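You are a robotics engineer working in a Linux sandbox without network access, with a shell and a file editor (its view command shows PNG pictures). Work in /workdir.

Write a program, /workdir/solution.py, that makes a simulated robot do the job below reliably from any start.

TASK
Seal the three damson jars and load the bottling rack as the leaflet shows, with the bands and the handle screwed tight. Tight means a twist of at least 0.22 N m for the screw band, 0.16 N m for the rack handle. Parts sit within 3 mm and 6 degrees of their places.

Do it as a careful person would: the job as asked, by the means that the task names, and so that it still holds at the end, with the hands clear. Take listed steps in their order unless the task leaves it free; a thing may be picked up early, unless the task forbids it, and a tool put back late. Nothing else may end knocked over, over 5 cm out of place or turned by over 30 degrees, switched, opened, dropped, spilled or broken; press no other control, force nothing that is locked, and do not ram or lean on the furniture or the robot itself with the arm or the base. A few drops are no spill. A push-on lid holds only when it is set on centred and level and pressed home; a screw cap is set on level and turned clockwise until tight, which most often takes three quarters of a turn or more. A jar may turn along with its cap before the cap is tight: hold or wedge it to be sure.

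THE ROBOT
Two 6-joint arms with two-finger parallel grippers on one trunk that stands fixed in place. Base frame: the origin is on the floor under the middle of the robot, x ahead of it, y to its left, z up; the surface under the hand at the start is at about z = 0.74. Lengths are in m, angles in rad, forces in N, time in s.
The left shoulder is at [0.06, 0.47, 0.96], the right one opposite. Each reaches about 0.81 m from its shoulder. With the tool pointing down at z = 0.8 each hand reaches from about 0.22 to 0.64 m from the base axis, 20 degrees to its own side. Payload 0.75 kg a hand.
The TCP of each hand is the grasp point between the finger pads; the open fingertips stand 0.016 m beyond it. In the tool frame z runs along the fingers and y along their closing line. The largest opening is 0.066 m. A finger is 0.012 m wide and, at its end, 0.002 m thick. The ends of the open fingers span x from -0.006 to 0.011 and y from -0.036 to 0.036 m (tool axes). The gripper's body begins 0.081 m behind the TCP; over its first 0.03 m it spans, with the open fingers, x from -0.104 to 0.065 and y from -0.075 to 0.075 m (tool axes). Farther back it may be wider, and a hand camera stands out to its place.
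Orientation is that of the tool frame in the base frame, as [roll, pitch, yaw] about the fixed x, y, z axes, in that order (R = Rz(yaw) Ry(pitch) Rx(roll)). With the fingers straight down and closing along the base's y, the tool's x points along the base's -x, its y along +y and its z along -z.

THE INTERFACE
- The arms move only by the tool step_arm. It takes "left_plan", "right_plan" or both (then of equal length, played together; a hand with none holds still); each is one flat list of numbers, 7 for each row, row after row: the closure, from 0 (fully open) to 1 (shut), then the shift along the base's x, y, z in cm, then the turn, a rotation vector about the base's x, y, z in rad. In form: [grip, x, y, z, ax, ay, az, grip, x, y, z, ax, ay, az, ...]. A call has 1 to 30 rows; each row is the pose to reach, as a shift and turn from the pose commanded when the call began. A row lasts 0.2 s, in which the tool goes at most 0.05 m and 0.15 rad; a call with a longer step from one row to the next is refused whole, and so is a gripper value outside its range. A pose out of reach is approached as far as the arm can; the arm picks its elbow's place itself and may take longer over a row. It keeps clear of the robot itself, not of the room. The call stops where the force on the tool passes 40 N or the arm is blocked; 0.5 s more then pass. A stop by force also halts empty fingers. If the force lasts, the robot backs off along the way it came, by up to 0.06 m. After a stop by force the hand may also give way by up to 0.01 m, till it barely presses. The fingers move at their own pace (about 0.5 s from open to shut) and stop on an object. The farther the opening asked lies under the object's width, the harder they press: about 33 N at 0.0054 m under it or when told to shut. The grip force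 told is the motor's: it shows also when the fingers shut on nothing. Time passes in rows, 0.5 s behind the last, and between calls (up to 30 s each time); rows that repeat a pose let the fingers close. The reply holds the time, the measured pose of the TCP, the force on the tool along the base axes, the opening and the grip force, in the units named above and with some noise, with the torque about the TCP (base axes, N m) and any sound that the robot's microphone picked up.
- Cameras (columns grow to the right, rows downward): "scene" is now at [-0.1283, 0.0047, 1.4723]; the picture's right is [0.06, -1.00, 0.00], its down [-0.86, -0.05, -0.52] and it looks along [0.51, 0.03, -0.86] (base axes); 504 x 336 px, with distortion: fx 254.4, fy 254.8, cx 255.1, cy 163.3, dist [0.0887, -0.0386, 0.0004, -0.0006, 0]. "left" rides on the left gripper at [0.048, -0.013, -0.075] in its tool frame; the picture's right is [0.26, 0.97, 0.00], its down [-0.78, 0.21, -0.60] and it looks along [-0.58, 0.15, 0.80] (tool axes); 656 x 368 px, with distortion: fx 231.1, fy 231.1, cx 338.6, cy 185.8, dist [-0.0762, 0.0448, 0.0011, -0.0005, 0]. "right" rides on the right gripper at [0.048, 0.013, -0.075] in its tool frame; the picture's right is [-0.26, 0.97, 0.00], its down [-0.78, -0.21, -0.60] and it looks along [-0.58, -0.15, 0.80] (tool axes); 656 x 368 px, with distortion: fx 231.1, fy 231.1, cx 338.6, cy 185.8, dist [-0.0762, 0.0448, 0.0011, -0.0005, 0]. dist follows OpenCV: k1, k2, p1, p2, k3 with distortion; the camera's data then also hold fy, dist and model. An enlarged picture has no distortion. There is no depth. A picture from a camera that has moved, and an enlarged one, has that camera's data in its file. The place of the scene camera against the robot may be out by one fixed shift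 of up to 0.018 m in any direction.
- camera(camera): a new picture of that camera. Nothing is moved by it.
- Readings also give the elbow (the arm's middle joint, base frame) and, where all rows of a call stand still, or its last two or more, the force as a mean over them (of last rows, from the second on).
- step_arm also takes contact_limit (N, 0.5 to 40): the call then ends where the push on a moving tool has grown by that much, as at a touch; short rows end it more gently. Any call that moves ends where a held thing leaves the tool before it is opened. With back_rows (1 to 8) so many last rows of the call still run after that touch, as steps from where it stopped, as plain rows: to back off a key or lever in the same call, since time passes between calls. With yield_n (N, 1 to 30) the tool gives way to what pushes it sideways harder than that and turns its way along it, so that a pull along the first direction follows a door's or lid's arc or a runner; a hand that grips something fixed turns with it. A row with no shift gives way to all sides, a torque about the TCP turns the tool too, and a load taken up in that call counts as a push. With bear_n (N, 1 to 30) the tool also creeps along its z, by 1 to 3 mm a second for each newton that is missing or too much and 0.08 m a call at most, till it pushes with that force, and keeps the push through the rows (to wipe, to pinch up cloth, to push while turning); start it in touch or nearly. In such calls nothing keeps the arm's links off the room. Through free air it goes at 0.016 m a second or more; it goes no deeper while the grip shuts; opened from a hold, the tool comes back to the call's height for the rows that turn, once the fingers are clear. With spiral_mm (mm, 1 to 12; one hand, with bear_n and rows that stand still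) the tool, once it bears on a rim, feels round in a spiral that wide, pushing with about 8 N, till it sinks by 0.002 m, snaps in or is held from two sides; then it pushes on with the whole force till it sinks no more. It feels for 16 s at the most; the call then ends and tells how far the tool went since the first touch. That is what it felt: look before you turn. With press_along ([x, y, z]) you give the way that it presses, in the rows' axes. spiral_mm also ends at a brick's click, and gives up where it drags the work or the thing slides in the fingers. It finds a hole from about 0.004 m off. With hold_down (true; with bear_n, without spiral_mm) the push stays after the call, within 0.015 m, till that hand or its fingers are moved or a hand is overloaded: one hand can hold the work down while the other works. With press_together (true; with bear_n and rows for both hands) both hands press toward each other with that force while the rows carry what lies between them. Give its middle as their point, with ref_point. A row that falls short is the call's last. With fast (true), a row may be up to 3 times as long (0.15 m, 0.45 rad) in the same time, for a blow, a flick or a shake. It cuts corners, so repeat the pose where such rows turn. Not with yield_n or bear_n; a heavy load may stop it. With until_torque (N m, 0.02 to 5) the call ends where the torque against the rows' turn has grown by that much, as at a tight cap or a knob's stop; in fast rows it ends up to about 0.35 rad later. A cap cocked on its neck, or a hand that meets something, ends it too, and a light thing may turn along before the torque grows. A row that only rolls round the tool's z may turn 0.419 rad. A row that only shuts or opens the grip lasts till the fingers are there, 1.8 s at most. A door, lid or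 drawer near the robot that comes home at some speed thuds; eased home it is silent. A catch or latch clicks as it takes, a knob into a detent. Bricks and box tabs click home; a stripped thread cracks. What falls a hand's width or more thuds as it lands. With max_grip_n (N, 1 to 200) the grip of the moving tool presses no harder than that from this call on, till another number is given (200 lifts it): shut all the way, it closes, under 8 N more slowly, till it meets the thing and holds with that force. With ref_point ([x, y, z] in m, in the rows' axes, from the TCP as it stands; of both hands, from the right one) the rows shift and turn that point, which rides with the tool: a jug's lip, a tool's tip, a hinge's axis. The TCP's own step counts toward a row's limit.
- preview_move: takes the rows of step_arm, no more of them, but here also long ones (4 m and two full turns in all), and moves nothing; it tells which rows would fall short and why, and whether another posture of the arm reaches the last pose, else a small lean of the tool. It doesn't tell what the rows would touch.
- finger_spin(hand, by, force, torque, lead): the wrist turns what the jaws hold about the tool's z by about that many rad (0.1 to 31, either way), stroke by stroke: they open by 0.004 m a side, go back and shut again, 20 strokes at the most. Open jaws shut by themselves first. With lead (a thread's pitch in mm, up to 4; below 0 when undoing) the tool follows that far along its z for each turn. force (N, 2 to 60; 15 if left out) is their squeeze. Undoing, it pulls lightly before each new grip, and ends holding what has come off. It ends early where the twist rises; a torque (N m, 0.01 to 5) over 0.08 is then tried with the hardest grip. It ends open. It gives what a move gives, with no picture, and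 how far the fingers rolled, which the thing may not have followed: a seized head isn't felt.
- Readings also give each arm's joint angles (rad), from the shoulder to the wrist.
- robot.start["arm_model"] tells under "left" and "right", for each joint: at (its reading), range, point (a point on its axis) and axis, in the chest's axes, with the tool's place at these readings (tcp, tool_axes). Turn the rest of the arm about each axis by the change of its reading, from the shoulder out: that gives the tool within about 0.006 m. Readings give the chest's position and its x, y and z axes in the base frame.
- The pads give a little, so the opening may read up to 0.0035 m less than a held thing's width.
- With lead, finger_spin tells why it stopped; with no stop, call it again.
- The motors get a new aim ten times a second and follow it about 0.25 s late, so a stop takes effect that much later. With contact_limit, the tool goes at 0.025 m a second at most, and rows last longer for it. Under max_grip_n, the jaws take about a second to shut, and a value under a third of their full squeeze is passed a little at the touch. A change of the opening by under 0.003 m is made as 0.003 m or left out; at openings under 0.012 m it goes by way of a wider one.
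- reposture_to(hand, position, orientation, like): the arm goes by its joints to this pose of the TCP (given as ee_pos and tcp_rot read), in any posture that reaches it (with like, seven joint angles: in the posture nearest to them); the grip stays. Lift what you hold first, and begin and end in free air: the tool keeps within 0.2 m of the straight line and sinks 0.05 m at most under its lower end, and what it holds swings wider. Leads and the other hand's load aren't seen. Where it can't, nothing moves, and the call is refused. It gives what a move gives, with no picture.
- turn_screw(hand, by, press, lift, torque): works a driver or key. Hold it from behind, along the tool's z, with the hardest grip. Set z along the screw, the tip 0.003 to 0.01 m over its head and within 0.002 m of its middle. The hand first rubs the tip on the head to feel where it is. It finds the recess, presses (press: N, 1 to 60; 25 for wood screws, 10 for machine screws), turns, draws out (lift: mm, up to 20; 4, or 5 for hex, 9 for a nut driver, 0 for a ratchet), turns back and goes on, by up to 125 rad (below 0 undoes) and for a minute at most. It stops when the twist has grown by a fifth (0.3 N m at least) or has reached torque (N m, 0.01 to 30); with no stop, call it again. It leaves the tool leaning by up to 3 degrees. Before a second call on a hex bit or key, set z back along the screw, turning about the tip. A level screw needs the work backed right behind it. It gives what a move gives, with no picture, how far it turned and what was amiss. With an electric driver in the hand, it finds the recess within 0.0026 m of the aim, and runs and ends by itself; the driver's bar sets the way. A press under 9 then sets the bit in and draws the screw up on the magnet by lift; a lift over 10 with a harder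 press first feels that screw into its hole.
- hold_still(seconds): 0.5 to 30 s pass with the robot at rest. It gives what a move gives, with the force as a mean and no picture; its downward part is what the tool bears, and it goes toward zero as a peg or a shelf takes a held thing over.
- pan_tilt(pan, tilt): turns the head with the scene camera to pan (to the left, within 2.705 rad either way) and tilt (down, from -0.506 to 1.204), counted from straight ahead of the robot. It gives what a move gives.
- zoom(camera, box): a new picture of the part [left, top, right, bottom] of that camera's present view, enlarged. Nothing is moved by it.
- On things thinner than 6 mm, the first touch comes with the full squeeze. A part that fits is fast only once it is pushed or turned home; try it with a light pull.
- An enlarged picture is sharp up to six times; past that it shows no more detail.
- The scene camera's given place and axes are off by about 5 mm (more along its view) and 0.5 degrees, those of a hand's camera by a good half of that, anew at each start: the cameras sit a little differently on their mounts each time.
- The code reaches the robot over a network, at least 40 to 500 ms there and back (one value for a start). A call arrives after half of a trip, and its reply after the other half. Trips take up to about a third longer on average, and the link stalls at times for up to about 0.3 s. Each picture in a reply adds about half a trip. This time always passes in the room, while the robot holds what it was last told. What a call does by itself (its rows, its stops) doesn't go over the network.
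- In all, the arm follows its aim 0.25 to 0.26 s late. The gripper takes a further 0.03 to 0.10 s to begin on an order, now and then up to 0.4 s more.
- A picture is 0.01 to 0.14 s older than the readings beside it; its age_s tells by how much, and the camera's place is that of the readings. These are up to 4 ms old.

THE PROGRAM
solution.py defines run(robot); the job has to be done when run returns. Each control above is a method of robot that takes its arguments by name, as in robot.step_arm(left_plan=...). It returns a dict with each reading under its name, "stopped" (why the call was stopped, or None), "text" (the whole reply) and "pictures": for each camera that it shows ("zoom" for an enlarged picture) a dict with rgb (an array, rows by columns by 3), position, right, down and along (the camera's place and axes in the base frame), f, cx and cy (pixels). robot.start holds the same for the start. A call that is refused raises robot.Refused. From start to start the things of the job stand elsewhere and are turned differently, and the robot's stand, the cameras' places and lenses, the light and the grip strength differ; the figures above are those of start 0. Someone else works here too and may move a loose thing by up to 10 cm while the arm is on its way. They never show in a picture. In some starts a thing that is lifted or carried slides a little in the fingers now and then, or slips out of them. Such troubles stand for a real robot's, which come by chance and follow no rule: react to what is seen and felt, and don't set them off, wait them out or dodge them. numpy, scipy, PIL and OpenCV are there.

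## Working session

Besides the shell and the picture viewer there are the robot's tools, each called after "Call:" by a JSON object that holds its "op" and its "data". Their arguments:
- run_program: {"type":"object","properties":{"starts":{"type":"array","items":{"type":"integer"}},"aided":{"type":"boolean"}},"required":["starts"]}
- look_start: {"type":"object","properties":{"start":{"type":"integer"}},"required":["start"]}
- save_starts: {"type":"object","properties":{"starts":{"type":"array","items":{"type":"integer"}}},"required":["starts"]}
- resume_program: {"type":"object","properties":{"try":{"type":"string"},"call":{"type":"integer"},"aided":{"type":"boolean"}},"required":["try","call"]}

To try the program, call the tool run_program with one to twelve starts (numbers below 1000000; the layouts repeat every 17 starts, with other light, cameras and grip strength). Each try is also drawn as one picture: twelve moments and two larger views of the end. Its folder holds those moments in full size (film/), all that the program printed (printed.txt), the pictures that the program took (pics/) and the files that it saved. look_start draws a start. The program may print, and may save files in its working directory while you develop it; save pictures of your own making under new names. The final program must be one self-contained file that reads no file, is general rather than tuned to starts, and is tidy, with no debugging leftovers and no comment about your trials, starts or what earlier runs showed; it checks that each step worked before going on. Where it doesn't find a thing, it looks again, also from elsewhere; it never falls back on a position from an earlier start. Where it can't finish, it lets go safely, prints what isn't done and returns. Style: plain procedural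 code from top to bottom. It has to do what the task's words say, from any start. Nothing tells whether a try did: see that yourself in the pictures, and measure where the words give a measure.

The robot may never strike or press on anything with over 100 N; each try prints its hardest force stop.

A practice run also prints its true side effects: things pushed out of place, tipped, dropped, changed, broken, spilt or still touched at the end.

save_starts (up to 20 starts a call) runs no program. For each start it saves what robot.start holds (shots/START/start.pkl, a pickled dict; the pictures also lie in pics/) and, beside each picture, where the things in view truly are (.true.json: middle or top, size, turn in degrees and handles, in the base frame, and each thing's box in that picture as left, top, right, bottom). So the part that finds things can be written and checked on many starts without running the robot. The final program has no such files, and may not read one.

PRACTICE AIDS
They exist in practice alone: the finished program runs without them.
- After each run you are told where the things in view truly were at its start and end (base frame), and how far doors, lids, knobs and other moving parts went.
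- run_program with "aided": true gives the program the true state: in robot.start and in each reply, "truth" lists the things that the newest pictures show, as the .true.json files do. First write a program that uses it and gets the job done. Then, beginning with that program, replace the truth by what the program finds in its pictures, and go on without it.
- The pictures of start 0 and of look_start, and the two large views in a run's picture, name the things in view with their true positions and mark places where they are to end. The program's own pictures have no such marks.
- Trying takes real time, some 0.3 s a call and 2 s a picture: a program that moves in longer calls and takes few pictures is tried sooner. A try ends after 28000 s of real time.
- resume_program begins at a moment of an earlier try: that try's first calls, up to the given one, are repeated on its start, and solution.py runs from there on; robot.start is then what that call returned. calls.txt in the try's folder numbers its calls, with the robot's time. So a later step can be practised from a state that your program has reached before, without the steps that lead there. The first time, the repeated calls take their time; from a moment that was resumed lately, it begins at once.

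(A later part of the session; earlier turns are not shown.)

```bash
cd /workdir && cat src/d_motion.py src/e_space.py
```

```text
# ---------------------------------------------------------------- moving the arms

WORLD = {"parts": [], "boxes": {}}
# The joints are springs with friction: N m per rad, and the sag and half dead band in rad (per m of gravity lever).
STIFFNESS = np.array([43.0, 265.0, 227.0, 10.6, 37.1, 10.4])
SAG = np.array([0.0, 0.076, 0.04, 0.45, 0.45, 0.0])
DEAD_BAND = np.array([0.002, 0.008, 0.0065, 0.003, 0.0045, 0.003])
BAND_PER_SAG = np.array([0.0, 0.53, 0.4, 0.0, 0.0, 0.0])
SHOULDER_LAG = 0.08  # further behind its command than this, the shoulder has no torque left to lift the arm
JOINT_SCATTER = np.array([0.0013, 0.0018, 0.0027, 0.0025, 0.0025, 0.0022])
NO_PUSH = np.zeros(6)


def read_pose(reply, hand):
    return np.array(reply[hand + "_ee_pos"]), Rotation.from_euler("xyz", reply[hand + "_tcp_rot"]).as_matrix()


def take_readings(reply):
    for hand, arm in ARM.items():
        if hand + "_ee_pos" in reply:
            rough, q = np.delete(reply[hand + "_joint angles"], 2), inverse(hand, read_pose(reply, hand))
            arm["q"] = q if q is not None and np.abs(q - rough).max() < 0.01 else rough
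            arm["width"] = reply[hand + "_gripper_width"]


def order(name, **arguments):
    try:
        reply = getattr(WORLD["robot"], name)(**arguments)
    except WORLD["robot"].Refused as refusal:
        raise RuntimeError(f"{name} was refused: {refusal}") from None
    take_readings(reply)
    return reply


def jacobian(hand, q, point=(0.0, 0.0, 0.0)):
    """How a point of the tool shifts, and the tool turns, with each joint."""
    p, R, axes, points = chain(hand, q)
    return np.vstack([np.cross(axes, p + R @ point - points).T, axes.T])


def aim_for(hand, q, way, push=NO_PUSH):
    """The command that leaves the readings at q, each joint coming its way (1, -1, 0), while the tool exerts push."""
    arm = ARM[hand]
    sag = SAG * gravity_levers(q) - jacobian(hand, q).T @ (push + np.r_[0, 0, arm["weight"], 0, 0, 0]) / STIFFNESS
    return q - sag - arm["sag"] + way * (DEAD_BAND + BAND_PER_SAG * np.abs(sag) + arm["band"])


def send(hand, aims, **options):
    """Command joint angles one after the other, a row each; steps too long for a row are divided."""
    arm, poses, last = ARM[hand], [], ARM[hand]["aim"]
    for aim in aims:
        a, b = forward(hand, last), forward(hand, aim)
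        n = int(max(norm(b[0] - a[0]) / 0.042, norm(turn_of(b[1] @ a[1].T)) / 0.135)) + 1
        poses += [last + (aim - last) * (i + 1) / n for i in range(n)]
        last = aim
    while poses:
        start, plan = forward(hand, arm["aim"]), []
        for aim in poses[:30]:
            p, R = forward(hand, aim)
            plan += [arm["closure"], *(100 * (p - start[0])), *turn_of(R @ start[1].T)]
        reply = order("step_arm", **{hand + "_plan": [float(x) for x in plan]}, **options)
        arm["aim"], poses = poses[:30][-1], poses[30:]
        trouble = reply["stopped"] or any("out of reach" in key for key in reply)
        if trouble:
            arm["aim"], arm["lost"] = aim_for(hand, arm["q"], 0), True
            raise RuntimeError(f"the {hand} arm was stopped: {reply['stopped'] or 'out of reach'}")
    return reply


def recover_command(hand):
    """After a stop the arm's command is not known; give it an absolute one where it stands."""
    arm = ARM[hand]
    aim = aim_for(hand, np.clip(arm["q"], JOINT_MIN, JOINT_MAX), 0)
    p, R = forward(hand, aim)
    order("reposture_to", hand=hand, position=p.tolist(), orientation=Rotation.from_matrix(R).as_euler("xyz").tolist(),
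          like=np.insert(aim, 2, 0.0).tolist())
    arm["aim"], arm["lost"] = aim, False


def drive(hand, path, push=NO_PUSH, free=True, **options):
    """Lead the readings through the joint angles of path. In free air, the miss teaches the arm's sag and friction."""
    arm = ARM[hand]
    at, way, run, aims = arm["q"].copy(), np.zeros(6), np.zeros(6), []
    for q in path:
        step = np.where(np.abs(q - at) > 0.0005, q - at, 0)
        run = np.where(step * run < 0, 0, run) + step
        way = np.sign(run)
        if not aims:
            aims.append(aim_for(hand, at, 0.8 * way, push))
        spare = SHOULDER_LAG - (at - aim_for(hand, at, -1, push))[1]
        rows = int(max(0.0, -step[1]) / max(0.01, 1.4 * spare)) + 1
        aims += [aim_for(hand, at + step * (i + 1) / rows, way, push) for i in range(rows)]
        at = at + step
    reply = send(hand, aims + [aims[-1], aim_for(hand, at, 0, push)], **options)
    if free:
        miss = np.clip(arm["q"] - at, -0.01, 0.01) * (np.abs(run) > 0.004)
        arm["sag"] = np.clip(arm["sag"] + 0.2 * miss, -0.015, 0.015)
        arm["band"] = np.clip(arm["band"] - 0.1 * way * miss, -0.5 * DEAD_BAND, DEAD_BAND)
    return reply


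def reachable(hand, pose):
    q = joints_for(hand, pose)
    if q is None:
        raise RuntimeError(f"the {hand} arm cannot reach there")
    return q


def between(a, b, share):
    """The pose this share of the way from a to b."""
    return a[0] + share * (b[0] - a[0]), turn(share * turn_of(b[1] @ a[1].T)) @ a[1]


def line_to(hand, pose, step):
    """Joint angles along the straight way from the fingers' present pose."""
    start = tool_pose(hand)
    n = int(max(norm(pose[0] - start[0]) / step, norm(turn_of(pose[1] @ start[1].T)) / 0.1)) + 1
    path = [joints_for(hand, between(start, pose, (i + 1) / n)) for i in range(n - 1)]
    return [q for q in path if q is not None] + [reachable(hand, pose)]


def glide(hand, pose, step=0.012, **options):
    return drive(hand, line_to(hand, pose, step), **options)


def settle(hand, pose, point, slack, tries=6):
    """Bring a point of the tool to within slack (m along x, y, z, and rad) of its place in pose.

    Every joint that moves adds its own scatter, so each try moves only those that are worth it.
    """
    goal, scale = pose[0] + pose[1] @ point, 1 / np.r_[slack, slack[3], slack[3]]
    for attempt in range(tries + 1):
        q, now = ARM[hand]["q"], tool_pose(hand)
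        miss = scale * np.r_[goal - now[0] - now[1] @ point, turn_of(pose[1] @ now[1].T)]
        if norm(miss) < 1 + 0.1 * attempt or attempt == tries:
            return norm(miss)
        J, choices = scale[:, None] * jacobian(hand, q, point), []
        for pick in range(1, 64):
            used = np.array([pick >> j & 1 for j in range(6)], bool)
            step = np.zeros(6)
            step[used] = np.linalg.solve(J[:, used].T @ J[:, used] + 400 * np.eye(used.sum()), J[:, used].T @ miss)
            choices.append((norm(miss - J @ step) ** 2 + norm(J[:, used] * JOINT_SCATTER[used]) ** 2, step))
        drive(hand, [q + min(choices, key=lambda choice: choice[0])[1]])


def set_jaws(hand, width, force=200):
    """Open the jaws to a width, or with width 0 shut them with no more than this force; gives the opening."""
    ARM[hand]["closure"] = float(np.clip(1 - width / MAX_OPENING, 0, 1))
    send(hand, [ARM[hand]["aim"]] * (3 if width else 5), max_grip_n=force)
    return ARM[hand]["width"]


def start_arms(robot):
    WORLD["robot"] = robot
    for hand in SIDE:
        lens = read_view(robot.start["pictures"][hand])
        mount = compose(invert(read_pose(robot.start, hand)), lens["pose"])
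        ARM[hand] = {"lens": lens, "mount": mount, "fingers": invert(mount), "errors": np.zeros(24), "closure": 0.0,
                     "sag": np.zeros(6), "band": np.zeros(6), "weight": 0.0, "lost": True, "held": None}
    take_readings(robot.start)
    for hand in SIDE:
        recover_command(hand)


# ---------------------------------------------------------------- free space

PAD = 0.0023  # the middle of the fingertips lies this far along the tool's x
TIP = 0.016
DECK = (np.array([-0.1, 0.0, 0.7]), EYE), np.array([0.272, 0.8, 0.135])
PARK = np.array([0.0, -0.28, 1.85, 0.0, 1.57, 0.0])


def finger_section(back, width, side):
    """The corners of a finger's cross-section this far (mm) behind its tip, in the tool's frame."""
    return [(x / 1e3, side * (width / 2 + y / 1e3), TIP - back / 1e3)
            for x in (-2.6 - 0.385 * back, 7.1 + 0.25 * back) for y in (0.1 * back, min(1.7 + 0.5 * back, 27))]


def hand_spheres(width):
    """Spheres (x, y, z, radius in the tool's frame) that cover the gripper, its camera and the wrist."""
    spheres = []
    for side in (-1, 1):
        for back in (0, 4, 9, 15, 22, 30, 39, 49, 60, 72):
            a, b, c, d = np.array(finger_section(back, width, side))
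            spheres += [(*p, 0.0) for p in (a, b, c, d, (a + c) / 2, (b + d) / 2)]
    body = [(0, y, -85, 23) for y in (-56, -28, 0, 28, 56)] + [(52, y, -82, 17) for y in (-14, 14)]
    body += [(30, 0, -95, 22), (-50, 0, -110, 29), (-80, 0, -112, 31)] + [(0, 0, z, 38) for z in (-120, -160, -200)]
    return np.vstack([spheres, np.array(body) / 1e3])


def part_spheres(kind):
    """Points over a part's outside, as spheres of no size in its own frame."""
    rims = [r * heading(a) + z * UP for _, _, _, r, z0, z1, _ in SHAPE[kind]
            for z in np.linspace(z0, z1, int((z1 - z0) / 0.015) + 2)
            for a in np.linspace(0, 2 * np.pi, 12 if r > 0.01 else 4, endpoint=False)]
    return np.column_stack([rims, np.zeros(len(rims))])


def carried(pose, spheres):
    return np.column_stack([pose[0] + spheres[:, :3] @ pose[1].T, spheres[:, 3]])


def gap_to_part(spheres, kind, pose):
    """The least distance from the spheres to a part; below zero they are in it."""
    P = (spheres[:, :3] - pose[0]) @ pose[1]
    x, y, r_in, r_out, z0, z1 = np.array([t[:6] for t in SHAPE[kind]]).T[:, :, None]
    r = np.hypot(P[:, 0] - x, P[:, 1] - y)
    dr, dz = np.maximum(r - r_out, np.where(r_in > 0.01, r_in - r, -1)), np.maximum(z0 - P[:, 2], P[:, 2] - z1)
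    outside = np.hypot(np.maximum(dr, 0), np.maximum(dz, 0))
    return float((outside + np.minimum(np.maximum(dr, dz), 0) - spheres[:, 3]).min())


def gap_to_box(spheres, pose, half):
    d = np.abs((spheres[:, :3] - pose[0]) @ pose[1]) - half
    return float((np.linalg.norm(np.maximum(d, 0), axis=1) + np.minimum(d.max(1), 0) - spheres[:, 3]).min())


def gap_to_boxes(spheres, *names):
    return min([1.0] + [gap_to_box(spheres, *box) for name in names for box in WORLD["boxes"].get(name, ())])


def gap(spheres, skip=(), enough=0.03):
    """The least distance, up to enough, from the spheres to the things on the table and the room around it."""
    low, high = spheres[:, :3].min(0) - 0.04 - enough, spheres[:, :3].max(0) + 0.04 + enough
    gaps = [enough, gap_to_box(spheres, *DECK), gap_to_boxes(spheres, *WORLD["boxes"])]
    for part in WORLD["parts"]:
        p = part["pose"][0]
        if not part.get("hand") and not any(part is other for other in skip):
            if (p > low - SIZE[part["kind"]]).all() and (p < high + SIZE[part["kind"]]).all():
                gaps.append(gap_to_part(spheres, part["kind"], part["pose"]))
    return min(gaps)


def headroom(spheres):
    return float((spheres[:, 2] - spheres[:, 3]).min()) - TABLE


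def arm_spheres(hand, q, tool_spheres):
    """Spheres over the forearm and all that the tool carries, at readings q."""
    elbow, wrist = chain(hand, q)[3][2:4]
    forearm = [(*(elbow + share * (wrist - elbow)), 0.04) for share in (0.0, 0.25, 0.5, 0.75)]
    return np.vstack([carried(tool_pose(hand, q), tool_spheres), forearm])


def tool_spheres(hand):
    """The gripper as it is, with the part it holds."""
    spheres, part = hand_spheres(ARM[hand]["width"]), ARM[hand]["held"]
    return spheres if part is None else np.vstack([spheres, carried(part["grip"], part_spheres(part["kind"]))])


def raised(hand, q, height):
    """Joint angles that lift the tool straight up, or where that is out of reach, by the shoulder."""
    pose = tool_pose(hand, q)
    higher = joints_for(hand, shifted(pose, height * UP))
    if higher is not None and np.abs(higher - q).max() < 0.8:
        return higher
    return q - np.array([0, height / max(0.25, norm((pose[0] - SHOULDER[hand])[:2])), 0, 0, 0, 0])


def upright(hand, q):
    """Joint angles like q at which a jar in the hand is upright."""
    part = ARM[hand]["held"]
    if part is None or part["kind"] != "jar":
        return q
    p, R = tool_pose(hand, q)
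    level = joints_for(hand, (p, swing(R @ part["grip"][1][:, 2], UP) @ R))
    return level if level is not None and np.abs(level - q).max() < 1.0 else q


def joint_path(hand, stations):
    """Steps of a row's length from one set of joint angles to the next."""
    path = []
    for a, b in zip(stations, stations[1:]):
        n = int(max(norm(forward(hand, b)[0] - forward(hand, a)[0]) / 0.03, np.abs(b - a).max() / 0.12)) + 1
        path += [upright(hand, a + (b - a) * (i + 1) / n) for i in range(n)]
    return path


def travel(hand, goal):
    """Take the arm to joint angles goal, over whatever stands in the way."""
    if ARM[hand]["lost"]:
        recover_command(hand)
    start, spheres, best = ARM[hand]["q"], tool_spheres(hand), (-np.inf, None)

    def room(q):
        around = arm_spheres(hand, q, spheres)
        return min(gap(around), headroom(around))

    ends = [(tool_pose(hand, q)[0], min(room(q), 0.02) - 0.002) for q in (start, goal)]
    heights = [tool_pose(hand, q)[0][2] - TABLE for q in (start, goal)]
    for level in (0.0, 0.07, 0.11, 0.15, 0.19, 0.23, 0.28, 0.33):
        over = [raised(hand, q, level - z) if level > z else q for q, z in zip((start, goal), heights)]
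        path = joint_path(hand, [start] + [q for q in over if q is not start and q is not goal] + [goal]
                          if level else [start, goal])
        spare = min(room(q) - min([0.02] + [need + 0.3 * norm((tool_pose(hand, q)[0] - p)[:2]) for p, need in ends])
                    for q in path)
        if spare > best[0]:
            best = spare, path
        if spare >= 0:
            break
    if best[0] < -0.012:
        raise RuntimeError(f"no free way for the {hand} arm")
    drive(hand, best[1])


def park(hand):
    goal = upright(hand, PARK)
    if np.abs(ARM[hand]["q"] - goal).max() > 0.1:
        travel(hand, goal)
```

```bash
cd /workdir && cat src/f_look.py src/i_hands.py
```

```text
# ---------------------------------------------------------------- looking with the hands' cameras

SIGHT = unit([-0.25, 0.0, 0.97])  # a line of sight, in the tool's axes, that passes well clear of the fingers


def hand_view(hand, points=None):
    """A picture from a hand's camera, enlarged to the points if any, with the camera's true pose and the fingers masked."""
    arm = ARM[hand]
    if points is None:
        view = read_view(order("camera", camera=hand)["pictures"][hand])
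    else:
        box = zoom_box(dict(arm["lens"], pose=camera_pose(hand, arm["q"])), points)
        view = read_view(order("zoom", camera=hand, box=box)["pictures"]["zoom"])
    q = inverse(hand, compose(view["pose"], invert(arm["mount"])))
    arm["q"] = view["q"] = q if q is not None and np.abs(q - arm["q"]).max() < 0.05 else arm["q"]
    view.update(pose=camera_pose(hand, view["q"]), tool=tool_pose(hand, view["q"]), hand=hand)
    mask_fingers(view, arm["width"])
    return view


def zoom_box(lens, points):
    """The part of a camera's picture, of the same proportions, that holds the points."""
    whole = np.array(lens["rgb"].shape[1::-1], float)
    pixels = np.clip(project(lens, points), 0, whole)
    half = whole / 2 * np.clip((np.ptp(pixels, axis=0) / whole).max(), 0.2, 1)
    centre = np.clip((pixels.min(0) + pixels.max(0)) / 2, half, whole - half)
    return np.r_[centre - half, centre + half].round().tolist()


def surroundings(kind, pose, margin):
    """Points around a part, a margin away from it."""
    points = carried(pose, part_spheres(kind))[:, :3]
    return np.vstack([points + margin * d for d in np.vstack([EYE, -EYE])])


def mask_fingers(view, width):
    mask = np.zeros(view["mask"].shape, np.uint8)
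    p, R = view["tool"]
    for side in (-1, 1):
        for near, far in ((0, 15), (15, 30), (30, 44), (44, 52), (52, 64), (64, 75)):
            corners = np.array(finger_section(near, width, side) + finger_section(far, width, side))
            corners[:, 0] *= np.where(corners[:, 2] < -0.03, 1.15, 1)
            pixels = np.clip(project(view, p + corners @ R.T), -4000, 4000).astype(np.int32)
            cv2.fillConvexPoly(mask, cv2.convexHull(pixels), 1)
    rim = int(0.006 * view["fx"]) + 2
    view["mask"] = cv2.dilate(mask, np.ones((2 * rim + 1, 2 * rim + 1), np.uint8)) > 0


def finger_edges(width):
    """Points on the fingers' outlines near their tips, with tangents and outward directions, in the tool's frame."""
    rows = []
    for s in (-1, 1):
        front, back = np.array([0.0071, s * width / 2, TIP]), np.array([-0.0026, s * width / 2, TIP])
        for start, along, outward, n in ((front, back - front, (0, -s, 1), 8),
                                         (front + [0, s * 0.0017, 0], (0.0042, s * 0.0079, -0.0196), (1, s, 1), 12),
                                         (back, (-0.0101, s * 0.0028, -0.0264), (-1, -s, 0), 12)):
            rows += [np.r_[start + np.array(along) * (i + 1) / (n + 1), unit(along), unit(outward)] for i in range(n)]
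    return np.split(np.array(rows), 3, axis=1)


def calibrate_fingers(hand, views):
    """Find where the open fingers lie from the camera, which sits a little off its given place."""
    arm, centre = ARM[hand], TIP * UP
    P, tangent, outward = finger_edges(arm["width"])
    views = [dict(view, pose=arm["mount"], mask=np.zeros_like(view["mask"])) for view in views]

    def edges_at(motion):
        p, R = moved((np.zeros(3), EYE), centre, motion)
        return [(view, -np.ones(3) / 3, p + P @ R.T) + image_edges(view, p + P @ R.T, tangent @ R.T, outward @ R.T)
                for view in views]

    fit = refine(edges_at, centre, [0.004] * 3 + [0.004] * 3, np.zeros(6), 0.006)
    if fit["good"] < 0.5:
        raise RuntimeError(f"the {hand} fingers are not seen")
    arm["fingers"] = compose(invert(arm["mount"]), moved((np.zeros(3), EYE), centre, fit["motion"]))


def viewpoints(hand, target, distance, height, tries=200):
    """Joint angles from which a hand's camera sees the target at this distance, the gripper staying this high."""
    random, found, spheres = np.random.default_rng(0), [], tool_spheres(hand)
    outward = np.arctan2(*(target - SHOULDER[hand])[1::-1])
    for veer, lean, spin in random.uniform([-0.7, -0.5, -1.6], [0.7, 0.8, 1.6], (tries, 3)):
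        R = rz(outward + veer) @ ry(-lean) @ rz(spin) @ DOWN
        q = joints_for(hand, (target - R @ (distance * SIGHT + ARM[hand]["mount"][0]), R), 0.06)
        if q is not None:
            around = arm_spheres(hand, q, spheres)
            if headroom(around) > height and gap(around) > 0.025:
                found.append(q)
    return found


def rack_sighting(hand, view, search):
    """The rack's pose in the camera's frame, with the weights (a 6 by 6 root of information) of its errors; or None."""
    fit = align([view], [("rack", WORLD["rack"]["pose"])], [0.03] * 3 + [0.08] * 3, search, reach=0.003,
                roll=0.1 if search > 0.02 else 0.0)
    if fit["good"] < 0.4 or fit["count"] < 80:
        return None
    axes = np.kron(np.eye(2), view["pose"][1])
    scatter = np.linalg.inv(axes.T @ fit["info"] @ axes + np.eye(6)) + np.diag([0.0003 ** 2] * 3 + [0.002 ** 2] * 3)
    return hand, view["q"], compose(invert(view["pose"]), fit["pose"]), np.linalg.cholesky(np.linalg.inv(scatter)).T


def solve_errors(sightings):
    """The arms' errors and the rack's place that explain all sightings best."""
    p, R = WORLD["rack"]["pose"]

    def unpack(x):
        errors = {hand: x[3 + 24 * i:27 + 24 * i] * ERROR_SPREAD for i, hand in enumerate(SIDE)}
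        return errors, (p + [0.03 * x[0], 0.03 * x[1], 0], rz(0.2 * x[2]) @ R)

    def misses(x):
        (errors, rack), out = unpack(x), [x]
        for hand, q, seen, weights in sightings:
            expected = compose(invert(camera_pose(hand, q, errors[hand])), rack)
            out.append(weights @ np.r_[middle("rack", expected) - middle("rack", seen),
                                       cv2.Rodrigues(expected[1] @ seen[1].T)[0].ravel()])
        return np.concatenate(out)

    start = np.concatenate([np.zeros(3)] + [ARM[hand]["errors"] / ERROR_SPREAD for hand in SIDE])
    best = least_squares(misses, start, max_nfev=4)
    best = least_squares(misses, best.x, loss="soft_l1", f_scale=2.0, max_nfev=6)
    errors, WORLD["rack"]["pose"] = unpack(best.x)
    for hand in SIDE:
        ARM[hand]["errors"] = errors[hand]
    return np.abs(best.fun[51:]).reshape(-1, 6).mean(1)


def calibrate_arm(hand, sightings):
    """Look at the rack from postures far apart and learn where the arm's camera and fingers truly are."""
    target, views, visited = middle("rack", WORLD["rack"]["pose"]), [], []
    choices = viewpoints(hand, target, 0.29, 0.14) + viewpoints(hand, target, 0.23, 0.125)
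    for _ in range(min(12, len(choices))):
        seen = sum(sighting[0] == hand for sighting in sightings)
        if seen == 7:
            break
        if seen:
            q = max(choices, key=lambda q: min(norm((q - other) * [3, 2, 2, 1, 1.5, 0.6]) for other in visited))
        else:
            q = sorted(choices, key=lambda q: abs(q[3]) + abs(q[5]) - q[4])[len(visited)]
        visited.append(q)
        travel(hand, q)
        view = hand_view(hand)
        views.append(view)
        if len(views) <= 3:
            calibrate_fingers(hand, views)
            view["tool"] = tool_pose(hand, view["q"])
            mask_fingers(view, ARM[hand]["width"])
        sighting = rack_sighting(hand, view, 0.05 if seen < 3 else 0.02)
        if sighting:
            sightings.append(sighting)
            solve_errors(sightings)
    if sum(sighting[0] == hand for sighting in sightings) < 4:
        raise RuntimeError(f"the {hand} camera does not find the rack")
    park(hand)


def table_grid(step, height=0.0):
    """Points over the part of the table that the arms can work on."""
    x, y = np.meshgrid(np.arange(0.19, 0.77, step), np.arange(-0.6, 0.69, step))
    return np.dstack([x, y, np.full_like(x, TABLE + height)])


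def joined_view(camera, lens, points, times):
    """Enlarged pictures of all the points, put together into one; lens is a plain picture from that camera."""
    whole, pixels = np.array(lens["rgb"].shape[1::-1], float), project(lens, points)
    pixels = pixels[((pixels > 0) & (pixels < whole)).all(1)]
    size, low, high = whole / times, pixels.min(0), pixels.max(0)
    counts, tiles = np.ceil((high - low) / (size - 5)).astype(int), []
    for cell in np.ndindex(*counts):
        corner = np.clip((low + high - size) / 2 + (cell - (counts - 1) / 2) * (size - 5), 0, whole - size)
        if ((pixels > corner + 3) & (pixels < corner + size - 3)).all(1).any():
            tiles.append(order("zoom", camera=camera, box=np.r_[corner, corner + size].tolist())["pictures"]["zoom"])
    f = times * lens["fx"]
    spans = [(np.array([[0, 0], tile["rgb"].shape[1::-1]]) - [tile["cx"], tile["cy"]]) * f / tile["f"] for tile in tiles]
    centre = -np.min(spans, axis=(0, 1))
    cols, rows = (np.max(spans, axis=(0, 1)) + centre).astype(int)
    rgb, filled = np.zeros((rows, cols, 3), np.uint8), np.zeros((rows, cols), bool)
    for tile, span in zip(tiles, spans):
        warp = np.column_stack([np.eye(2) * f / tile["f"], span[0] + centre])
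        inside = cv2.warpAffine(np.ones(tile["rgb"].shape[:2], np.float32), warp, (cols, rows)) > 0.999
        laid, shared = cv2.warpAffine(np.asarray(tile["rgb"]), warp, (cols, rows)), inside & filled
        gain = (rgb[shared].sum(0) + 1.0) / (laid[shared].sum(0) + 1.0)
        rgb[inside] = np.minimum(gain * laid[inside], 255)
        filled |= inside
    view = read_view(dict(tiles[-1], rgb=rgb, f=f, fy=f, cx=centre[0], cy=centre[1]))
    view["mask"] = cv2.dilate(np.uint8(~filled), np.ones((9, 9), np.uint8)) > 0
    return view


def scene_view():
    """The whole table, enlarged, from the head."""
    for hand in SIDE:
        park(hand)
    lens = read_view(order("camera", camera="scene")["pictures"]["scene"])
    return joined_view("scene", lens, np.vstack([*table_grid(0.02), *table_grid(0.02, 0.11)]), 5)


# ---------------------------------------------------------------- taking and setting down

SQUEEZE = {"ring": 12, "lid": 20, "thermometer": 20}
WEIGHT = {"jar": 2.7, "handle": 0.8}
LEAST_FIT = {"jar": 0.38, "ring": 0.55, "lid": 0.5, "band": 0.5, "handle": 0.42, "thermometer": 0.42, "rack": 0.4}


def refit(view, part, search, spread, reach=0.001):
    """Find a part again near where it is thought to be; tells whether it is there."""
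    covers = [(other["kind"], compose(tool_pose(other["hand"]), other["grip"]) if other.get("hand") else other["pose"])
              for other in WORLD["parts"] if other is not part]
    fit = align([view], [(part["kind"], part["pose"])], spread, search, covers, reach)
    if fit["good"] < LEAST_FIT[part["kind"]] or fit["count"] < 40:
        return False
    if part is WORLD["rack"]:
        move_rack(fit["pose"])
    part["pose"] = fit["pose"]
    return True


def check_rack(hand):
    if not refit(hand_view(hand), WORLD["rack"], 0.01, [0.006, 0.006, 0.002, 0.004, 0.004, 0.03]):
        raise RuntimeError("the rack is not where it was")


def stance(hand, pose, grip, skip, rise=0.02):
    tool = best_stance(hand, pose, grip, skip, rise)[1]
    if tool is None:
        raise RuntimeError(f"the {hand} hand has no room there")
    return tool


def facing(pose, grip, tool):
    """The tool pose for this grip on a part that is turned most nearly like tool."""
    R = pose[1].T @ tool[1] @ grip["pose"][1]
    return tool_at(pose, grip, np.arctan2(R[1, 0] - R[0, 1], R[0, 0] + R[1, 1]))


def holds(hand, grip):
    """Whether the jaws have stopped at the width of this grip."""
    return max(0.0015, grip["width"] - 0.005) < ARM[hand]["width"] < grip["width"] + 0.003


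def grasp(hand, part, grip, tool, force):
    """Look at a part from close by and shut the jaws on it, the tool being turned about like tool.

    Gives the tool's pose just before they shut.
    """
    kind = part["kind"]
    sway = 0.06 if kind in TILTS else 0.01
    park(OTHER[hand])
    set_jaws(hand, grip["opening"])
    for distance, search in ((0.06, 0.02), (0.022, 0.004)):
        q = joints_for(hand, shifted(tool, distance * way_out(tool)))
        travel(hand, reachable(hand, shifted(tool, 0.035 * way_out(tool))) if q is None else q)
        view = hand_view(hand, surroundings(kind, part["pose"], search + 0.003))
        if not refit(view, part, search, [0.01, 0.01, 0.004, sway, sway, sway]):
            raise RuntimeError(f"the {kind} is not where it was")
        tool = facing(part["pose"], grip, tool)
    settle(hand, shifted(tool, 0.02 * way_out(tool)), grip["pad"], [0.0015, 0.0015, 0.003, 0.03], 3)
    glide(hand, shifted(tool, 0.002 * UP), 0.005)
    settle(hand, tool, grip["pad"], [0.0015, 0.0015, 0.001, 0.03], 3)
    tool = tool_pose(hand)
    set_jaws(hand, 0, force)
    if not holds(hand, grip):
        raise RuntimeError(f"the jaws have missed the {kind}")
    return tool


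def lift(hand):
    """Raise the held part straight up till it is free of what it was in or round."""
    arm = ARM[hand]
    kind, pose = arm["held"]["kind"], compose(tool_pose(hand), arm["held"]["grip"])
    points = np.vstack([carried(other[1], part_spheres(other[0])) for other in others_than()])[:, :3]
    near = points[np.linalg.norm((points - middle(kind, pose))[:, :2], axis=1) < RADIUS[kind] + 0.005]
    height = max(0.04, near[:, 2].max(initial=0) - TABLE - headroom(carried(pose, part_spheres(kind))) + 0.015)
    drive(hand, [raised(hand, arm["q"], z) for z in np.r_[0.003, 0.008, np.arange(0.015, height, 0.012), height]])


def take(hand, part, grip):
    """Grip a part and lift it; the jaws have centred it between them."""
    arm, kind = ARM[hand], part["kind"]
    tool = grasp(hand, part, grip, stance(hand, part["pose"], grip, [part]), SQUEEZE.get(kind, 200))
    p, R = compose(invert(tool), part["pose"])
    centre = p + R[:, 2] * ((grip["pad"] - p) @ R[:, 2])
    square = swing(R[:, 2], R[:, 2] * [1, 0, 1])
    part["grip"] = centre * [1, 0, 1] + grip["pose"][0] * [0, 1, 0] + square @ (p - centre), square @ R
    part["hold"], part["hand"], arm["held"], arm["weight"] = grip, hand, part, WEIGHT.get(kind, 0.2)
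    lift(hand)


def check_grip(hand, *points):
    """See how the part lies in the fingers, in a picture that also shows the points; gives that picture."""
    part = ARM[hand]["held"]
    view = hand_view(hand, np.vstack([surroundings(part["kind"], compose(tool_pose(hand), part["grip"]), 0.008), *points]))
    part["pose"] = compose(view["tool"], part["grip"])
    if part["kind"] == "jar":
        refit(view, part, 0.0, [0.001] * 3 + [0.02] * 3)
    elif not refit(view, part, 0.004, [0.003] * 3 + [0.08] * 3, 0.002):
        raise RuntimeError(f"the {part['kind']} is not in the fingers as it was")
    part["grip"] = compose(invert(view["tool"]), part["pose"])
    if not holds(hand, part["hold"]):
        raise RuntimeError(f"the {part['kind']} has slipped")
    return view


def tool_for(hand, pose, like):
    """The tool pose, turned about like this one, that brings the held part to a pose."""
    return facing(pose, {"pose": ARM[hand]["held"]["grip"]}, like)


def height_over(hand, pose):
    return compose(tool_pose(hand), ARM[hand]["held"]["grip"])[0][2] - pose[0][2]


def let_go(hand, opening):
    """Stop pressing, open the jaws and draw them away."""
    arm, tool = ARM[hand], tool_pose(hand)
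    if arm["held"]:
        arm["held"].update(pose=compose(tool, arm["held"]["grip"]), hand=None)
    arm["held"], arm["weight"] = None, 0.0
    drive(hand, [arm["q"]], free=False)
    set_jaws(hand, opening)
    glide(hand, shifted(tool, 0.035 * way_out(tool)), 0.007)


def put_down(hand, pose):
    """Lay the held part on the table, and see how it has come to rest."""
    part = ARM[hand]["held"]
    tool = stance(hand, pose, part["hold"], [part])
    travel(hand, raised(hand, reachable(hand, tool), 0.05))
    check_grip(hand)
    tool = tool_for(hand, pose, tool)
    glide(hand, shifted(tool, 0.008 * UP))
    glide(hand, shifted(tool, -0.001 * UP), 0.002, free=False)
    let_go(hand, part["hold"]["opening"])
    view = hand_view(hand, surroundings(part["kind"], part["pose"], 0.02))
    if not refit(view, part, 0.006, [0.005] * 3 + [0.08] * 3) and not inspect(part):
        raise RuntimeError(f"the {part['kind']} has not stayed where it was put")
```

```bash
cd /workdir && cat src/j_steps.py src/k_main.py dev/dbg.py dev/resume.py
```

```text
# ---------------------------------------------------------------- putting parts in their places

# How far (m) a part may be off its seat's middle and still go in.
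PLAY = {"jar": 0.002, "lid": 0.001, "band": 0.0015, "handle": 0.0007, "thermometer": 0.002}
# Where it is tried, one after the other, in units of that play.
TRIES = [np.zeros(3)] * 2 + [r * heading(a) for r, n in ((1.1, 4), (2.0, 8)) for a in np.arange(n) * 2 * np.pi / n]


def hover(hand, tool, height):
    """Take the tool this high over a pose, and a little ahead so that its camera sees past the held part."""
    ahead = unit((tool[0] - camera_pose(hand, reachable(hand, tool))[0]) * [1, 1, 0])
    for up, out in itertools.product((height, height - 0.018), (0.035, 0.02, 0.0, -0.02, -0.04)):
        q = joints_for(hand, shifted(tool, out * ahead + up * UP))
        if q is not None and gap(arm_spheres(hand, q, tool_spheres(hand))) > 0.006:
            return travel(hand, q)
    raise RuntimeError(f"the {hand} arm cannot get over the place")


def look_over(hand, place):
    """Hold the part over its seat and see both; gives the tool pose that seats it."""
    part = ARM[hand]["held"]
    kind, base = part["kind"], base_of(part["kind"], place)
    tool = stance(hand, seat_of(kind, place), part["hold"], [part] + stack(place), DEPTH[kind] + 0.015)
    for height in (0.115 - SEAT[kind], DEPTH[kind] + 0.03)[base is not WORLD["rack"]:]:
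        hover(hand, tool, height)
        check_rack(hand)
        target = (kind, seat_of(kind, place)) if base is WORLD["rack"] else (base["kind"], base["pose"])
        refit(check_grip(hand, surroundings(*target, 0.01)), base, 0.003, [0.002, 0.002, 0.001, 0.004, 0.004, 0.01], 0.0007)
        tool = tool_for(hand, seat_of(kind, place), tool)
    return tool


def lower(hand, tool, seat):
    """Lower the held part into its seat; where it lands on the rim, lift it and try a little to the side."""
    part = ARM[hand]["held"]
    rim, play = DEPTH[part["kind"]], PLAY[part["kind"]]
    glide(hand, shifted(tool, (rim + 0.008) * UP))
    for offset in TRIES:
        aim = shifted(tool, play * offset)
        settle(hand, shifted(aim, (rim + 0.003) * UP), part["grip"][0], [0.0004, 0.0004, 0.0015, 0.02])
        glide(hand, shifted(aim, (rim - 0.006) * UP), 0.002, free=False)
        if height_over(hand, seat) < rim - 0.003:
            glide(hand, shifted(aim, -0.002 * UP), 0.003, free=False)
            if height_over(hand, seat) < 0.0025:
                return
        glide(hand, shifted(aim, (rim + 0.004) * UP), 0.004, free=False)
    raise RuntimeError(f"the {part['kind']} does not go into its place")


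def sits(hand, part, place):
    """Look whether a part that was let go sits level and centred in its place."""
    kind = part["kind"]
    check_rack(hand)
    part["pose"] = seat = seat_of(kind, place)
    sway = 0.005 if kind == "jar" else 0.08
    if not refit(hand_view(hand, surroundings(kind, seat, 0.015)), part, 0.005, [0.003] * 3 + [sway] * 3):
        raise RuntimeError(f"the {kind} is not seen in its place")
    off = part["pose"][0] - seat[0]
    if norm(off[:2]) > (0.007 if kind == "jar" else 0.003) or off[2] > 0.003 or angle(part["pose"][1][:, 2], UP) > 0.09:
        return False
    part.update(place=place, done=True)
    return True


def put_in(hand, place):
    """Put the held part in its place, let go and check it."""
    part = ARM[hand]["held"]
    tool = look_over(hand, place)
    if part["kind"] == "ring":
        glide(hand, shifted(tool, 0.015 * UP))
        settle(hand, shifted(tool, (DEPTH["ring"] + 0.0018) * UP), part["grip"][0], [0.0003, 0.0003, 0.001, 0.02])
    else:
        lower(hand, tool, seat_of(part["kind"], place))
    let_go(hand, part["hold"]["opening"])
    if not sits(hand, part, place):
        raise RuntimeError(f"the {part['kind']} does not sit right")


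def adopt(kind):
    """Have a close look at the parts that are not known to be in a place but seem to be."""
    for part, place in itertools.product(loose(kind), open_places(kind)):
        seat = middle(kind, seat_of(kind, place))
        if norm(middle(kind, part["pose"]) - seat) < 0.015:
            choices = [(hand, q) for hand in SIDE for q in viewpoints(hand, seat, 0.2, 0.115)]
            hand, q = min(choices, key=lambda choice: posture_cost(choice[1]))
            park(OTHER[hand])
            travel(hand, q)
            sits(hand, part, place)


# ---------------------------------------------------------------- screwing tight

# The twist (N m) to stop at, which leaves a margin over the one asked for, and the grip (N) for running down the thread.
TIGHT = {"band": 0.42, "handle": 0.3}
RUNNING_GRIP = {"band": 200, "handle": 14}
BAND_THREAD = 10.8  # rad: more than a band turns before it meets the lid


def press(force):
    return np.r_[-force * UP, 0, 0, 0]


def twist(reply, hand, axis):
    """The torque that the part puts up against a clockwise turn."""
    return float(np.dot(reply[hand + "_wrist_torque"], axis))


def longest_stroke(part):
    """The hand, the grip and the tool poses for turning a seated part."""
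    skip, pose = stack(part["place"]), (part["pose"][0], EYE)
    strokes = [(hand, grip, best_stroke(hand, pose, grip, skip)) for hand in SIDE for grip in grips(part["kind"])
               if 0 <= grip["lean"] < 0.8 and grip["cost"] < 1]
    best = max(strokes, key=lambda stroke: len(stroke[2]) * (1 - stroke[1]["lean"]))
    if len(best[2]) < 4:
        raise RuntimeError(f"the {part['kind']} cannot be turned")
    return best


def run_down(part, most):
    """Turn a part on by one stroke, of most rad at the most; gives how far, and whether the twist has risen."""
    hand, grip, tools = longest_stroke(part)
    tool = grasp(hand, part, grip, tools[0], RUNNING_GRIP[part["kind"]])
    centre, turned, risen = part["pose"][0], 0.0, False
    for steps in np.array_split(np.arange(1, len(tools)), (len(tools) + 2) // 4):
        level = shifted(tool, (tool_pose(hand)[0] - tool[0]) * UP)
        path = [joints_for(hand, moved(level, centre, np.r_[0, 0, 0, -step * STROKE_STEP * UP])) for step in steps]
        if turned > most or risen or any(q is None for q in path):
            break
        risen = twist(drive(hand, path, press(4), free=False), hand, UP) > 0.12 + 0.3 * grip["lean"]
        turned = steps[-1] * STROKE_STEP
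    let_go(hand, grip["opening"])
    return turned, risen


def tighten(part):
    """Turn a part on in small steps till its twist is reached; tells whether it was.

    A jar would turn along, so it is tilted towards the rack's middle till it wedges in its cup.
    """
    kind = part["kind"]
    hand, grip, tools = longest_stroke(part)
    pivot, tight = np.r_[part["pose"][0][:2], TABLE + 0.015], False
    inward = unit((WORLD["rack"]["pose"][0] - pivot) * [1, 1, 0])
    starts = tools[1:max(2, len(tools) - 7)]
    tool = grasp(hand, part, grip, max(starts, key=lambda tool: abs(rz(-0.3) @ tool[1][:, 1] @ inward)), 200)
    pivot[:2] = part["pose"][0][:2]
    way = unit(rz(-0.3) @ tool[1][:, 1] * [1, 1, 0])
    hinge = cross(UP, way) * np.sign(way @ inward)

    def wrench(turned, tilt, force):
        pose = moved(tool, pivot, np.r_[0, 0, 0, -turned * UP])
        pose = moved(pose, pivot, np.r_[0.03 * np.sin(min(tilt, 0.12)) * UP, tilt * hinge])
        return twist(glide(hand, pose, 0.004, push=press(force), free=False), hand, turn(tilt * hinge) @ UP)

    tilts = np.radians(np.minimum(10.5 + 0.3 * np.arange(20), 15)) * (kind == "band")
    wrench(0.0, tilts[0], 8)
    for i, tilt in enumerate(tilts):
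        turned = (i + 1) * (0.04 if kind == "band" else 0.02)
        tight = wrench(turned, tilt, 8) > TIGHT[kind]
        if tight:
            break
    wrench(turned - 0.03, 0.0, 0)
    let_go(hand, grip["opening"])
    return tight


def screw(part):
    """Screw a band or the handle down and tight."""
    left = BAND_THREAD if part["kind"] == "band" else 40.0
    for _ in range(16):
        turned, risen = run_down(part, left)
        left -= turned
        if risen or left < 0.2:
            if tighten(part):
                part["tight"] = True
                return
            left = max(left, 2.5)
    raise RuntimeError(f"the {part['kind']} does not get tight")


# ---------------------------------------------------------------- the job

STEPS = ("jar", "ring", "lid", "band", "handle", "thermometer")
MOST_FAILURES = 2


def back_off():
    """After something went wrong: get the hands clear, keeping hold of what is still in them."""
    for hand, arm in ARM.items():
        if arm["held"] and not holds(hand, arm["held"]["hold"]):
            forget(arm["held"])
            arm["held"], arm["weight"] = None, 0.0
        if not arm["held"] and arm["closure"] == 1:
            set_jaws(hand, arm["width"] + 0.012)
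        if arm["lost"]:
            recover_command(hand)
        if arm["held"]:
            lift(hand)
        elif tool_pose(hand)[0][2] < TABLE + 0.2:
            drive(hand, [raised(hand, arm["q"], z) for z in (0.01, 0.025, 0.045)])


def empty_hands():
    for hand, arm in ARM.items():
        if arm["held"]:
            part = arm["held"]
            put_down(hand, min(resting_poses(part), key=lambda pose: best_stance(hand, pose, part["hold"], [part])[0]))


def slack(kind):
    """The parts of this kind that are in their places but still have to be screwed tight."""
    return [part for part in WORLD["parts"] if part["kind"] == kind in TIGHT and part.get("done") and not part.get("tight")]


def load(kind):
    """Put all parts of a kind in their places; after a failure, look at everything anew and go on."""
    failures, in_doubt = 0, missing(kind)
    for _ in range(30):
        if not slack(kind) and not open_places(kind):
            return
        try:
            if in_doubt:
                back_off()
                survey()
                empty_hands()
                adopt(kind)
                in_doubt = False
            elif slack(kind):
                screw(slack(kind)[0])
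            else:
                part, (hand, number), goal = next_move(kind)
                take(hand, part, grips(part["kind"])[number])
                (put_in if isinstance(goal, int) else put_down)(hand, goal)
        except RuntimeError as trouble:
            failures, in_doubt = failures + 1, True
            if failures > MOST_FAILURES:
                raise
            print(f"Trying again: {trouble}.")
    raise RuntimeError(f"the {kind} does not get to its place")


def run(robot):
    to_do = list(STEPS)
    try:
        start_arms(robot)
        order("pan_tilt", pan=0.08, tilt=0.9)
        get_bearings()
        survey()
        while to_do:
            load(to_do[0])
            to_do.pop(0)
    except RuntimeError as trouble:
        print(f"Giving up: {trouble}. Not done: {', '.join(to_do)}.")
        back_off()
        empty_hands()
    for hand in SIDE:
        park(hand)


# ======== DEV ONLY ========
import pickle, time, traceback, os
np.set_printoptions(precision=1, suppress=True, linewidth=200)
DBG = {"n": 0, "calls": 0, "log": [], "views": [], "truth": None, "t0": time.time(), "fits": 0, "last": {}}
_print = print
def say(*a):
    with open("debug.txt", "a") as f: _print(f"[{DBG['calls']}]", *a, file=f)
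def print(*a): say("PRINT", *a); _print(f"[{DBG['calls']}]", *[str(x)[:150] for x in a], flush=True)
_order = order
def order(name, **k):
    r = _order(name, **k); DBG["calls"] += 1; DBG["last"] = r
    if r.get("truth") is not None:
        new = r["truth"]; DBG["truth"] = new + [t for t in DBG["truth"] or [] if not any(t["name"] == u["name"] and norm(np.subtract(t["centre"], u["centre"])) < 0.04 for u in new)][:40]; DBG["truth_now"] = new
        for t in r["truth"]: DBG.setdefault("all", {})[t["name"], tuple(np.round(t["centre"], 2))] = t
    DBG["log"].append(dict(n=DBG["calls"], name=name, args=k, r={a: b for a, b in r.items() if a not in ("pictures", "text", "truth")},
                           arm={h: {a: np.copy(ARM[h].get(a)) for a in ("q", "aim", "sag", "band")} for h in ARM}))
    if r.get("stopped"): say("STOPPED", name, r["stopped"])
    for key in r:
        if "sound" in key or "reach" in key or "heard" in key: say("REPLY", key, r[key])
    return r
def keep_view(view):
    if "id" not in view:
        view["id"] = len(DBG["views"])
        DBG["views"].append(dict({k: view[k] for k in ("pose", "fx", "fy", "cx", "cy", "dist", "q", "tool") if k in view}, id=view["id"], call=DBG["calls"], truth=DBG.get("truth_now"), fits=[],
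                                 jpg=cv2.imencode(".jpg", view["rgb"][..., ::-1], [1, 96, cv2.IMWRITE_JPEG_SAMPLING_FACTOR, 0x111111])[1], mask=np.packbits(view["mask"]), shape=view["mask"].shape))
    return DBG["views"][view["id"]]
_hand_view = hand_view
def hand_view(hand, points=None):
    v = _hand_view(hand, points); keep_view(v).update(hand=hand, width=ARM[hand]["width"]); return v
_align = align
def align(views, parts, spread, search=0.0, covers=(), reach=0.001, roll=0.0):
    o = dict(roll=roll); f = _align(views, parts, spread, search, covers, reach, roll)
    if DBG.get("quiet"): return f
    c = middle(*parts[0])
    keep_view(views[0])["fits"].append(dict(parts=parts, spread=spread, search=search, covers=list(covers), reach=reach, o=o, fit=f, now=[(k, moved(p, c, f["motion"])) for k, p in parts]))
    if parts[0][0] != "rack" or f["good"] < 0.6 or "table" in WORLD: say(f"  fit v{views[0]['id']} {parts[0][0]} good {f['good']:.2f} n {f['count']} motion", f["motion"] * 1e3, "at", f["centre"] * 1e3)
    return f
_solve = solve_errors
def solve_errors(s):
    r = _solve(s)
    if len(s) % 7 == 0: say("  solve", r, WORLD["rack"]["pose"][0] * 1e3)
    return r
NAMES = {"bottling rack": "rack", "damson jar": "jar", "rubber ring": "ring", "glass lid": "lid", "screw band": "band", "rack handle": "handle", "bottling thermometer": "thermometer"}
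def truth_near(kind, p):
    T = [t for t in DBG["truth"] or [] if NAMES.get(t["name"]) == kind]
    if not T: return None
    t = min(T, key=lambda t: norm(np.array(t["centre"]) - p)); return (np.array(t["centre"]) * 1e3).round(1).tolist(), t["yaw"], t["tilt"]
def finish():
    if "lens" in ARM.get("left", {}): snap("end")
    pickle.dump(dict(log=DBG["log"], views=DBG["views"], arm={h: {k: v for k, v in a.items() if k != "lens"} for h, a in ARM.items()}, world={k: v for k, v in WORLD.items() if k != "robot"}, extra=DBG.get("extra"), all=DBG.get("all")), open("log.pkl", "wb"))
    print("done", "".join(p["kind"][0].upper() if p.get("tight") else p["kind"][0] for p in WORLD["parts"][1:] if p.get("done")), "t", DBG["last"].get("t"), "real", round(time.time() - DBG["t0"]), "cpu", round(time.process_time()), "pictures", len(DBG["views"]))
def snap(name):
    arm = {h: dict(a, lens={k: (np.zeros(v.shape[:2] + (0,)) if k == "rgb" else v) for k, v in a["lens"].items() if k in ("rgb", "pose", "fx", "fy", "cx", "cy", "dist")}) for h, a in ARM.items()}
    pickle.dump((arm, {k: v for k, v in WORLD.items() if k != "robot"}, DBG["calls"]), open(f"snap_{name}.pkl", "wb")); say("snap", name)
def restore(robot):
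    import base64
    arm, world, DBG["calls"] = pickle.loads(base64.b64decode(SNAP)); ARM.update(arm); WORLD.update(world, robot=robot); take_readings(robot.start)
def guarded(f):
    def run(robot):
        try: f(robot)
        except Exception as e: print("CRASH", repr(e), [f"{t.name}:{t.lineno}" for t in traceback.extract_tb(e.__traceback__)[-5:]])
        finish()
    return run

def quietly(f):
    def g(*a, **k):
        q = DBG.get("quiet"); DBG["quiet"] = True
        try: return f(*a, **k)
        finally: DBG["quiet"] = q
    return g
_candidates = quietly(candidates)
def candidates(view, kind):
    F = _candidates(view, kind); d = keep_view(view); seen = []
    for f in F:
        if all(norm(f["centre"] - g["centre"]) > 0.025 for g in seen) and len(seen) < COUNT.get(kind, 1) + 1: seen.append(f)
    d["fits"] += [dict(parts=[(kind, f["pose"])], now=[(kind, f["pose"])], covers=[], fit=f) for f in seen]
    say(f"  cand v{d['id']} {kind}", " ".join(f"{f['quality']:.2f}@{(f['centre'] * 1e3).round().astype(int).tolist()}" for f in seen)); return F
_inspect = inspect; _quality = quality
def inspect(part):
    best = []
    def q(views, kind, fit, covers): best.append((_quality(views, kind, fit, covers), len(best), fit, views, covers)); return best[-1][0]
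    globals()["quality"] = q
    try: ok = quietly(_inspect)(part)
    finally: globals()["quality"] = _quality
    if best:
        s, _, f, views, covers = max(best)
        for v in views: keep_view(v)["fits"].append(dict(parts=[(part["kind"], f["pose"])], now=[(part["kind"], f["pose"])], covers=covers, fit=f))
        say(f"  inspect v{views[0]['id']} {part['kind']} {ok}", [round(float(b[0]), 2) for b in best], show(part))
    return ok
def show(part):
    k = part["kind"]; m = middle(k, part["pose"]); t = truth_near(k, m - WORLD.get("d", 0))
    return f"{k} {(m * 1e3).round().astype(int).tolist()} tilt {np.degrees(angle(part['pose'][1][:, 2], UP)):.0f}" + (f" err {((m - WORLD.get('d', 0)) * 1e3 - t[0]).round(1).tolist()} t{t[2]}" if t else "")
_bearings = get_bearings
def get_bearings():
    _bearings(); t = truth_near("rack", np.zeros(3))
    if t: WORLD["d"] = np.r_[WORLD["rack"]["pose"][0][:2] - np.array(t[0][:2]) / 1e3, 0]
    say("bearings", WORLD.get("d", np.zeros(3)) * 1e3, "head", (compose(WORLD["head error"], WORLD["rack"]["pose"])[0] - WORLD["rack"]["pose"][0]) * 1e3, turn_of(WORLD["head error"][1]) * 1e3)

def wrap(name, before=None, after=None):
    f = globals()[name]
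    def g(*a, **k):
        if before: before(*a, **k)
        r = f(*a, **k)
        if after: after(r, *a, **k)
        return r
    globals()[name] = g
def mark(*a, **k): DBG["snaps"] = DBG.get("snaps", 0) + 1; snap(f"{DBG['calls']}")
def truth_of(kind, p):
    T = [t for t in DBG.get("truth_now") or [] if NAMES.get(t["name"]) == kind and norm(np.array(t["centre"]) - p) < 0.06]
    t = min(T, key=lambda t: norm(np.array(t["centre"]) - p)) if T else None
    return f"{kind}:{(np.array(t['centre']) * 1e3).round().astype(int).tolist()} y{t['yaw']:.0f} t{t['tilt']}" if t else ""
def truths(part): return truth_of(part["kind"], middle(part["kind"], part["pose"])) + " " + (truth_of("jar", part["pose"][0] - 0.04 * UP) if BASE[part["kind"]] == "jar" else "")
wrap("next_move", mark, lambda r, kind: say("PLAN", show(r[0]), r[1][0], "lean", round(np.degrees(grips(r[0]["kind"])[r[1][1]]["lean"])), "w", grips(r[0]["kind"])[r[1][1]]["width"], "->", r[2] if isinstance(r[2], int) else (r[2][0] * 1e3, r[2][1][:, 2])))
wrap("grasp", None, lambda r, hand, part, grip, tool, force: say("gripped", show(part), "width", ARM[hand]["width"], "force", DBG["last"][hand + "_grasp_force"], "off", (r[0] + r[1] @ grip["pad"] - compose(facing(part["pose"], grip, r), (grip["pad"], EYE))[0]) * 1e3, "moved", (tool_pose(hand)[0] - r[0]) * 1e3))
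wrap("height_over", None, lambda r, hand, seat: say("  over", (compose(tool_pose(hand), ARM[hand]["held"]["grip"])[0] - seat[0]) * 1e3))
wrap("settle", None, lambda r, hand, pose, point, slack, *a: slack[0] < 0.001 and say("  settled %.1f" % r, (compose(tool_pose(hand), (point, EYE))[0] - compose(pose, (point, EYE))[0]) * 1e3))
wrap("sits", None, lambda r, hand, part, place: say("SITS", r, part["kind"], (part["pose"][0] - seat_of(part["kind"], place)[0]) * 1e3, "tilt %.1f" % np.degrees(angle(part["pose"][1][:, 2], UP)), truths(part)))
wrap("twist", None, lambda r, reply, hand, axis: say("  twist %.2f" % r, "roll lag %.0f" % ((ARM[hand]["aim"] - ARM[hand]["q"])[5] * 1e3), "z %.1f" % (tool_pose(hand)[0][2] * 1e3), "w", ARM[hand]["width"], *[truth_of(k, tool_pose(hand)[0] - dz * UP) for k, dz in (("band", 0), ("jar", .05), ("handle", .05), ("rack", .11))]))
wrap("longest_stroke", mark, lambda r, part: say("STROKE", r[0], round(np.degrees(r[1]["lean"])), round(np.degrees(STROKE_STEP * (len(r[2]) - 1)))))
wrap("run_down", None, lambda r, part, most: say("RAN", round(np.degrees(r[0])), r[1]))
wrap("tighten", None, lambda r, part: say("TIGHT", r))
wrap("survey", lambda: say("SURVEY"), lambda r: say("surveyed, missing", {k: missing(k) for k in COUNT if missing(k)}))
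if os.path.exists("debug.txt"): os.remove("debug.txt")
def run(robot):
    restore(robot)
    for kind in STEPS: load(kind)
    for hand in SIDE: park(hand)
```

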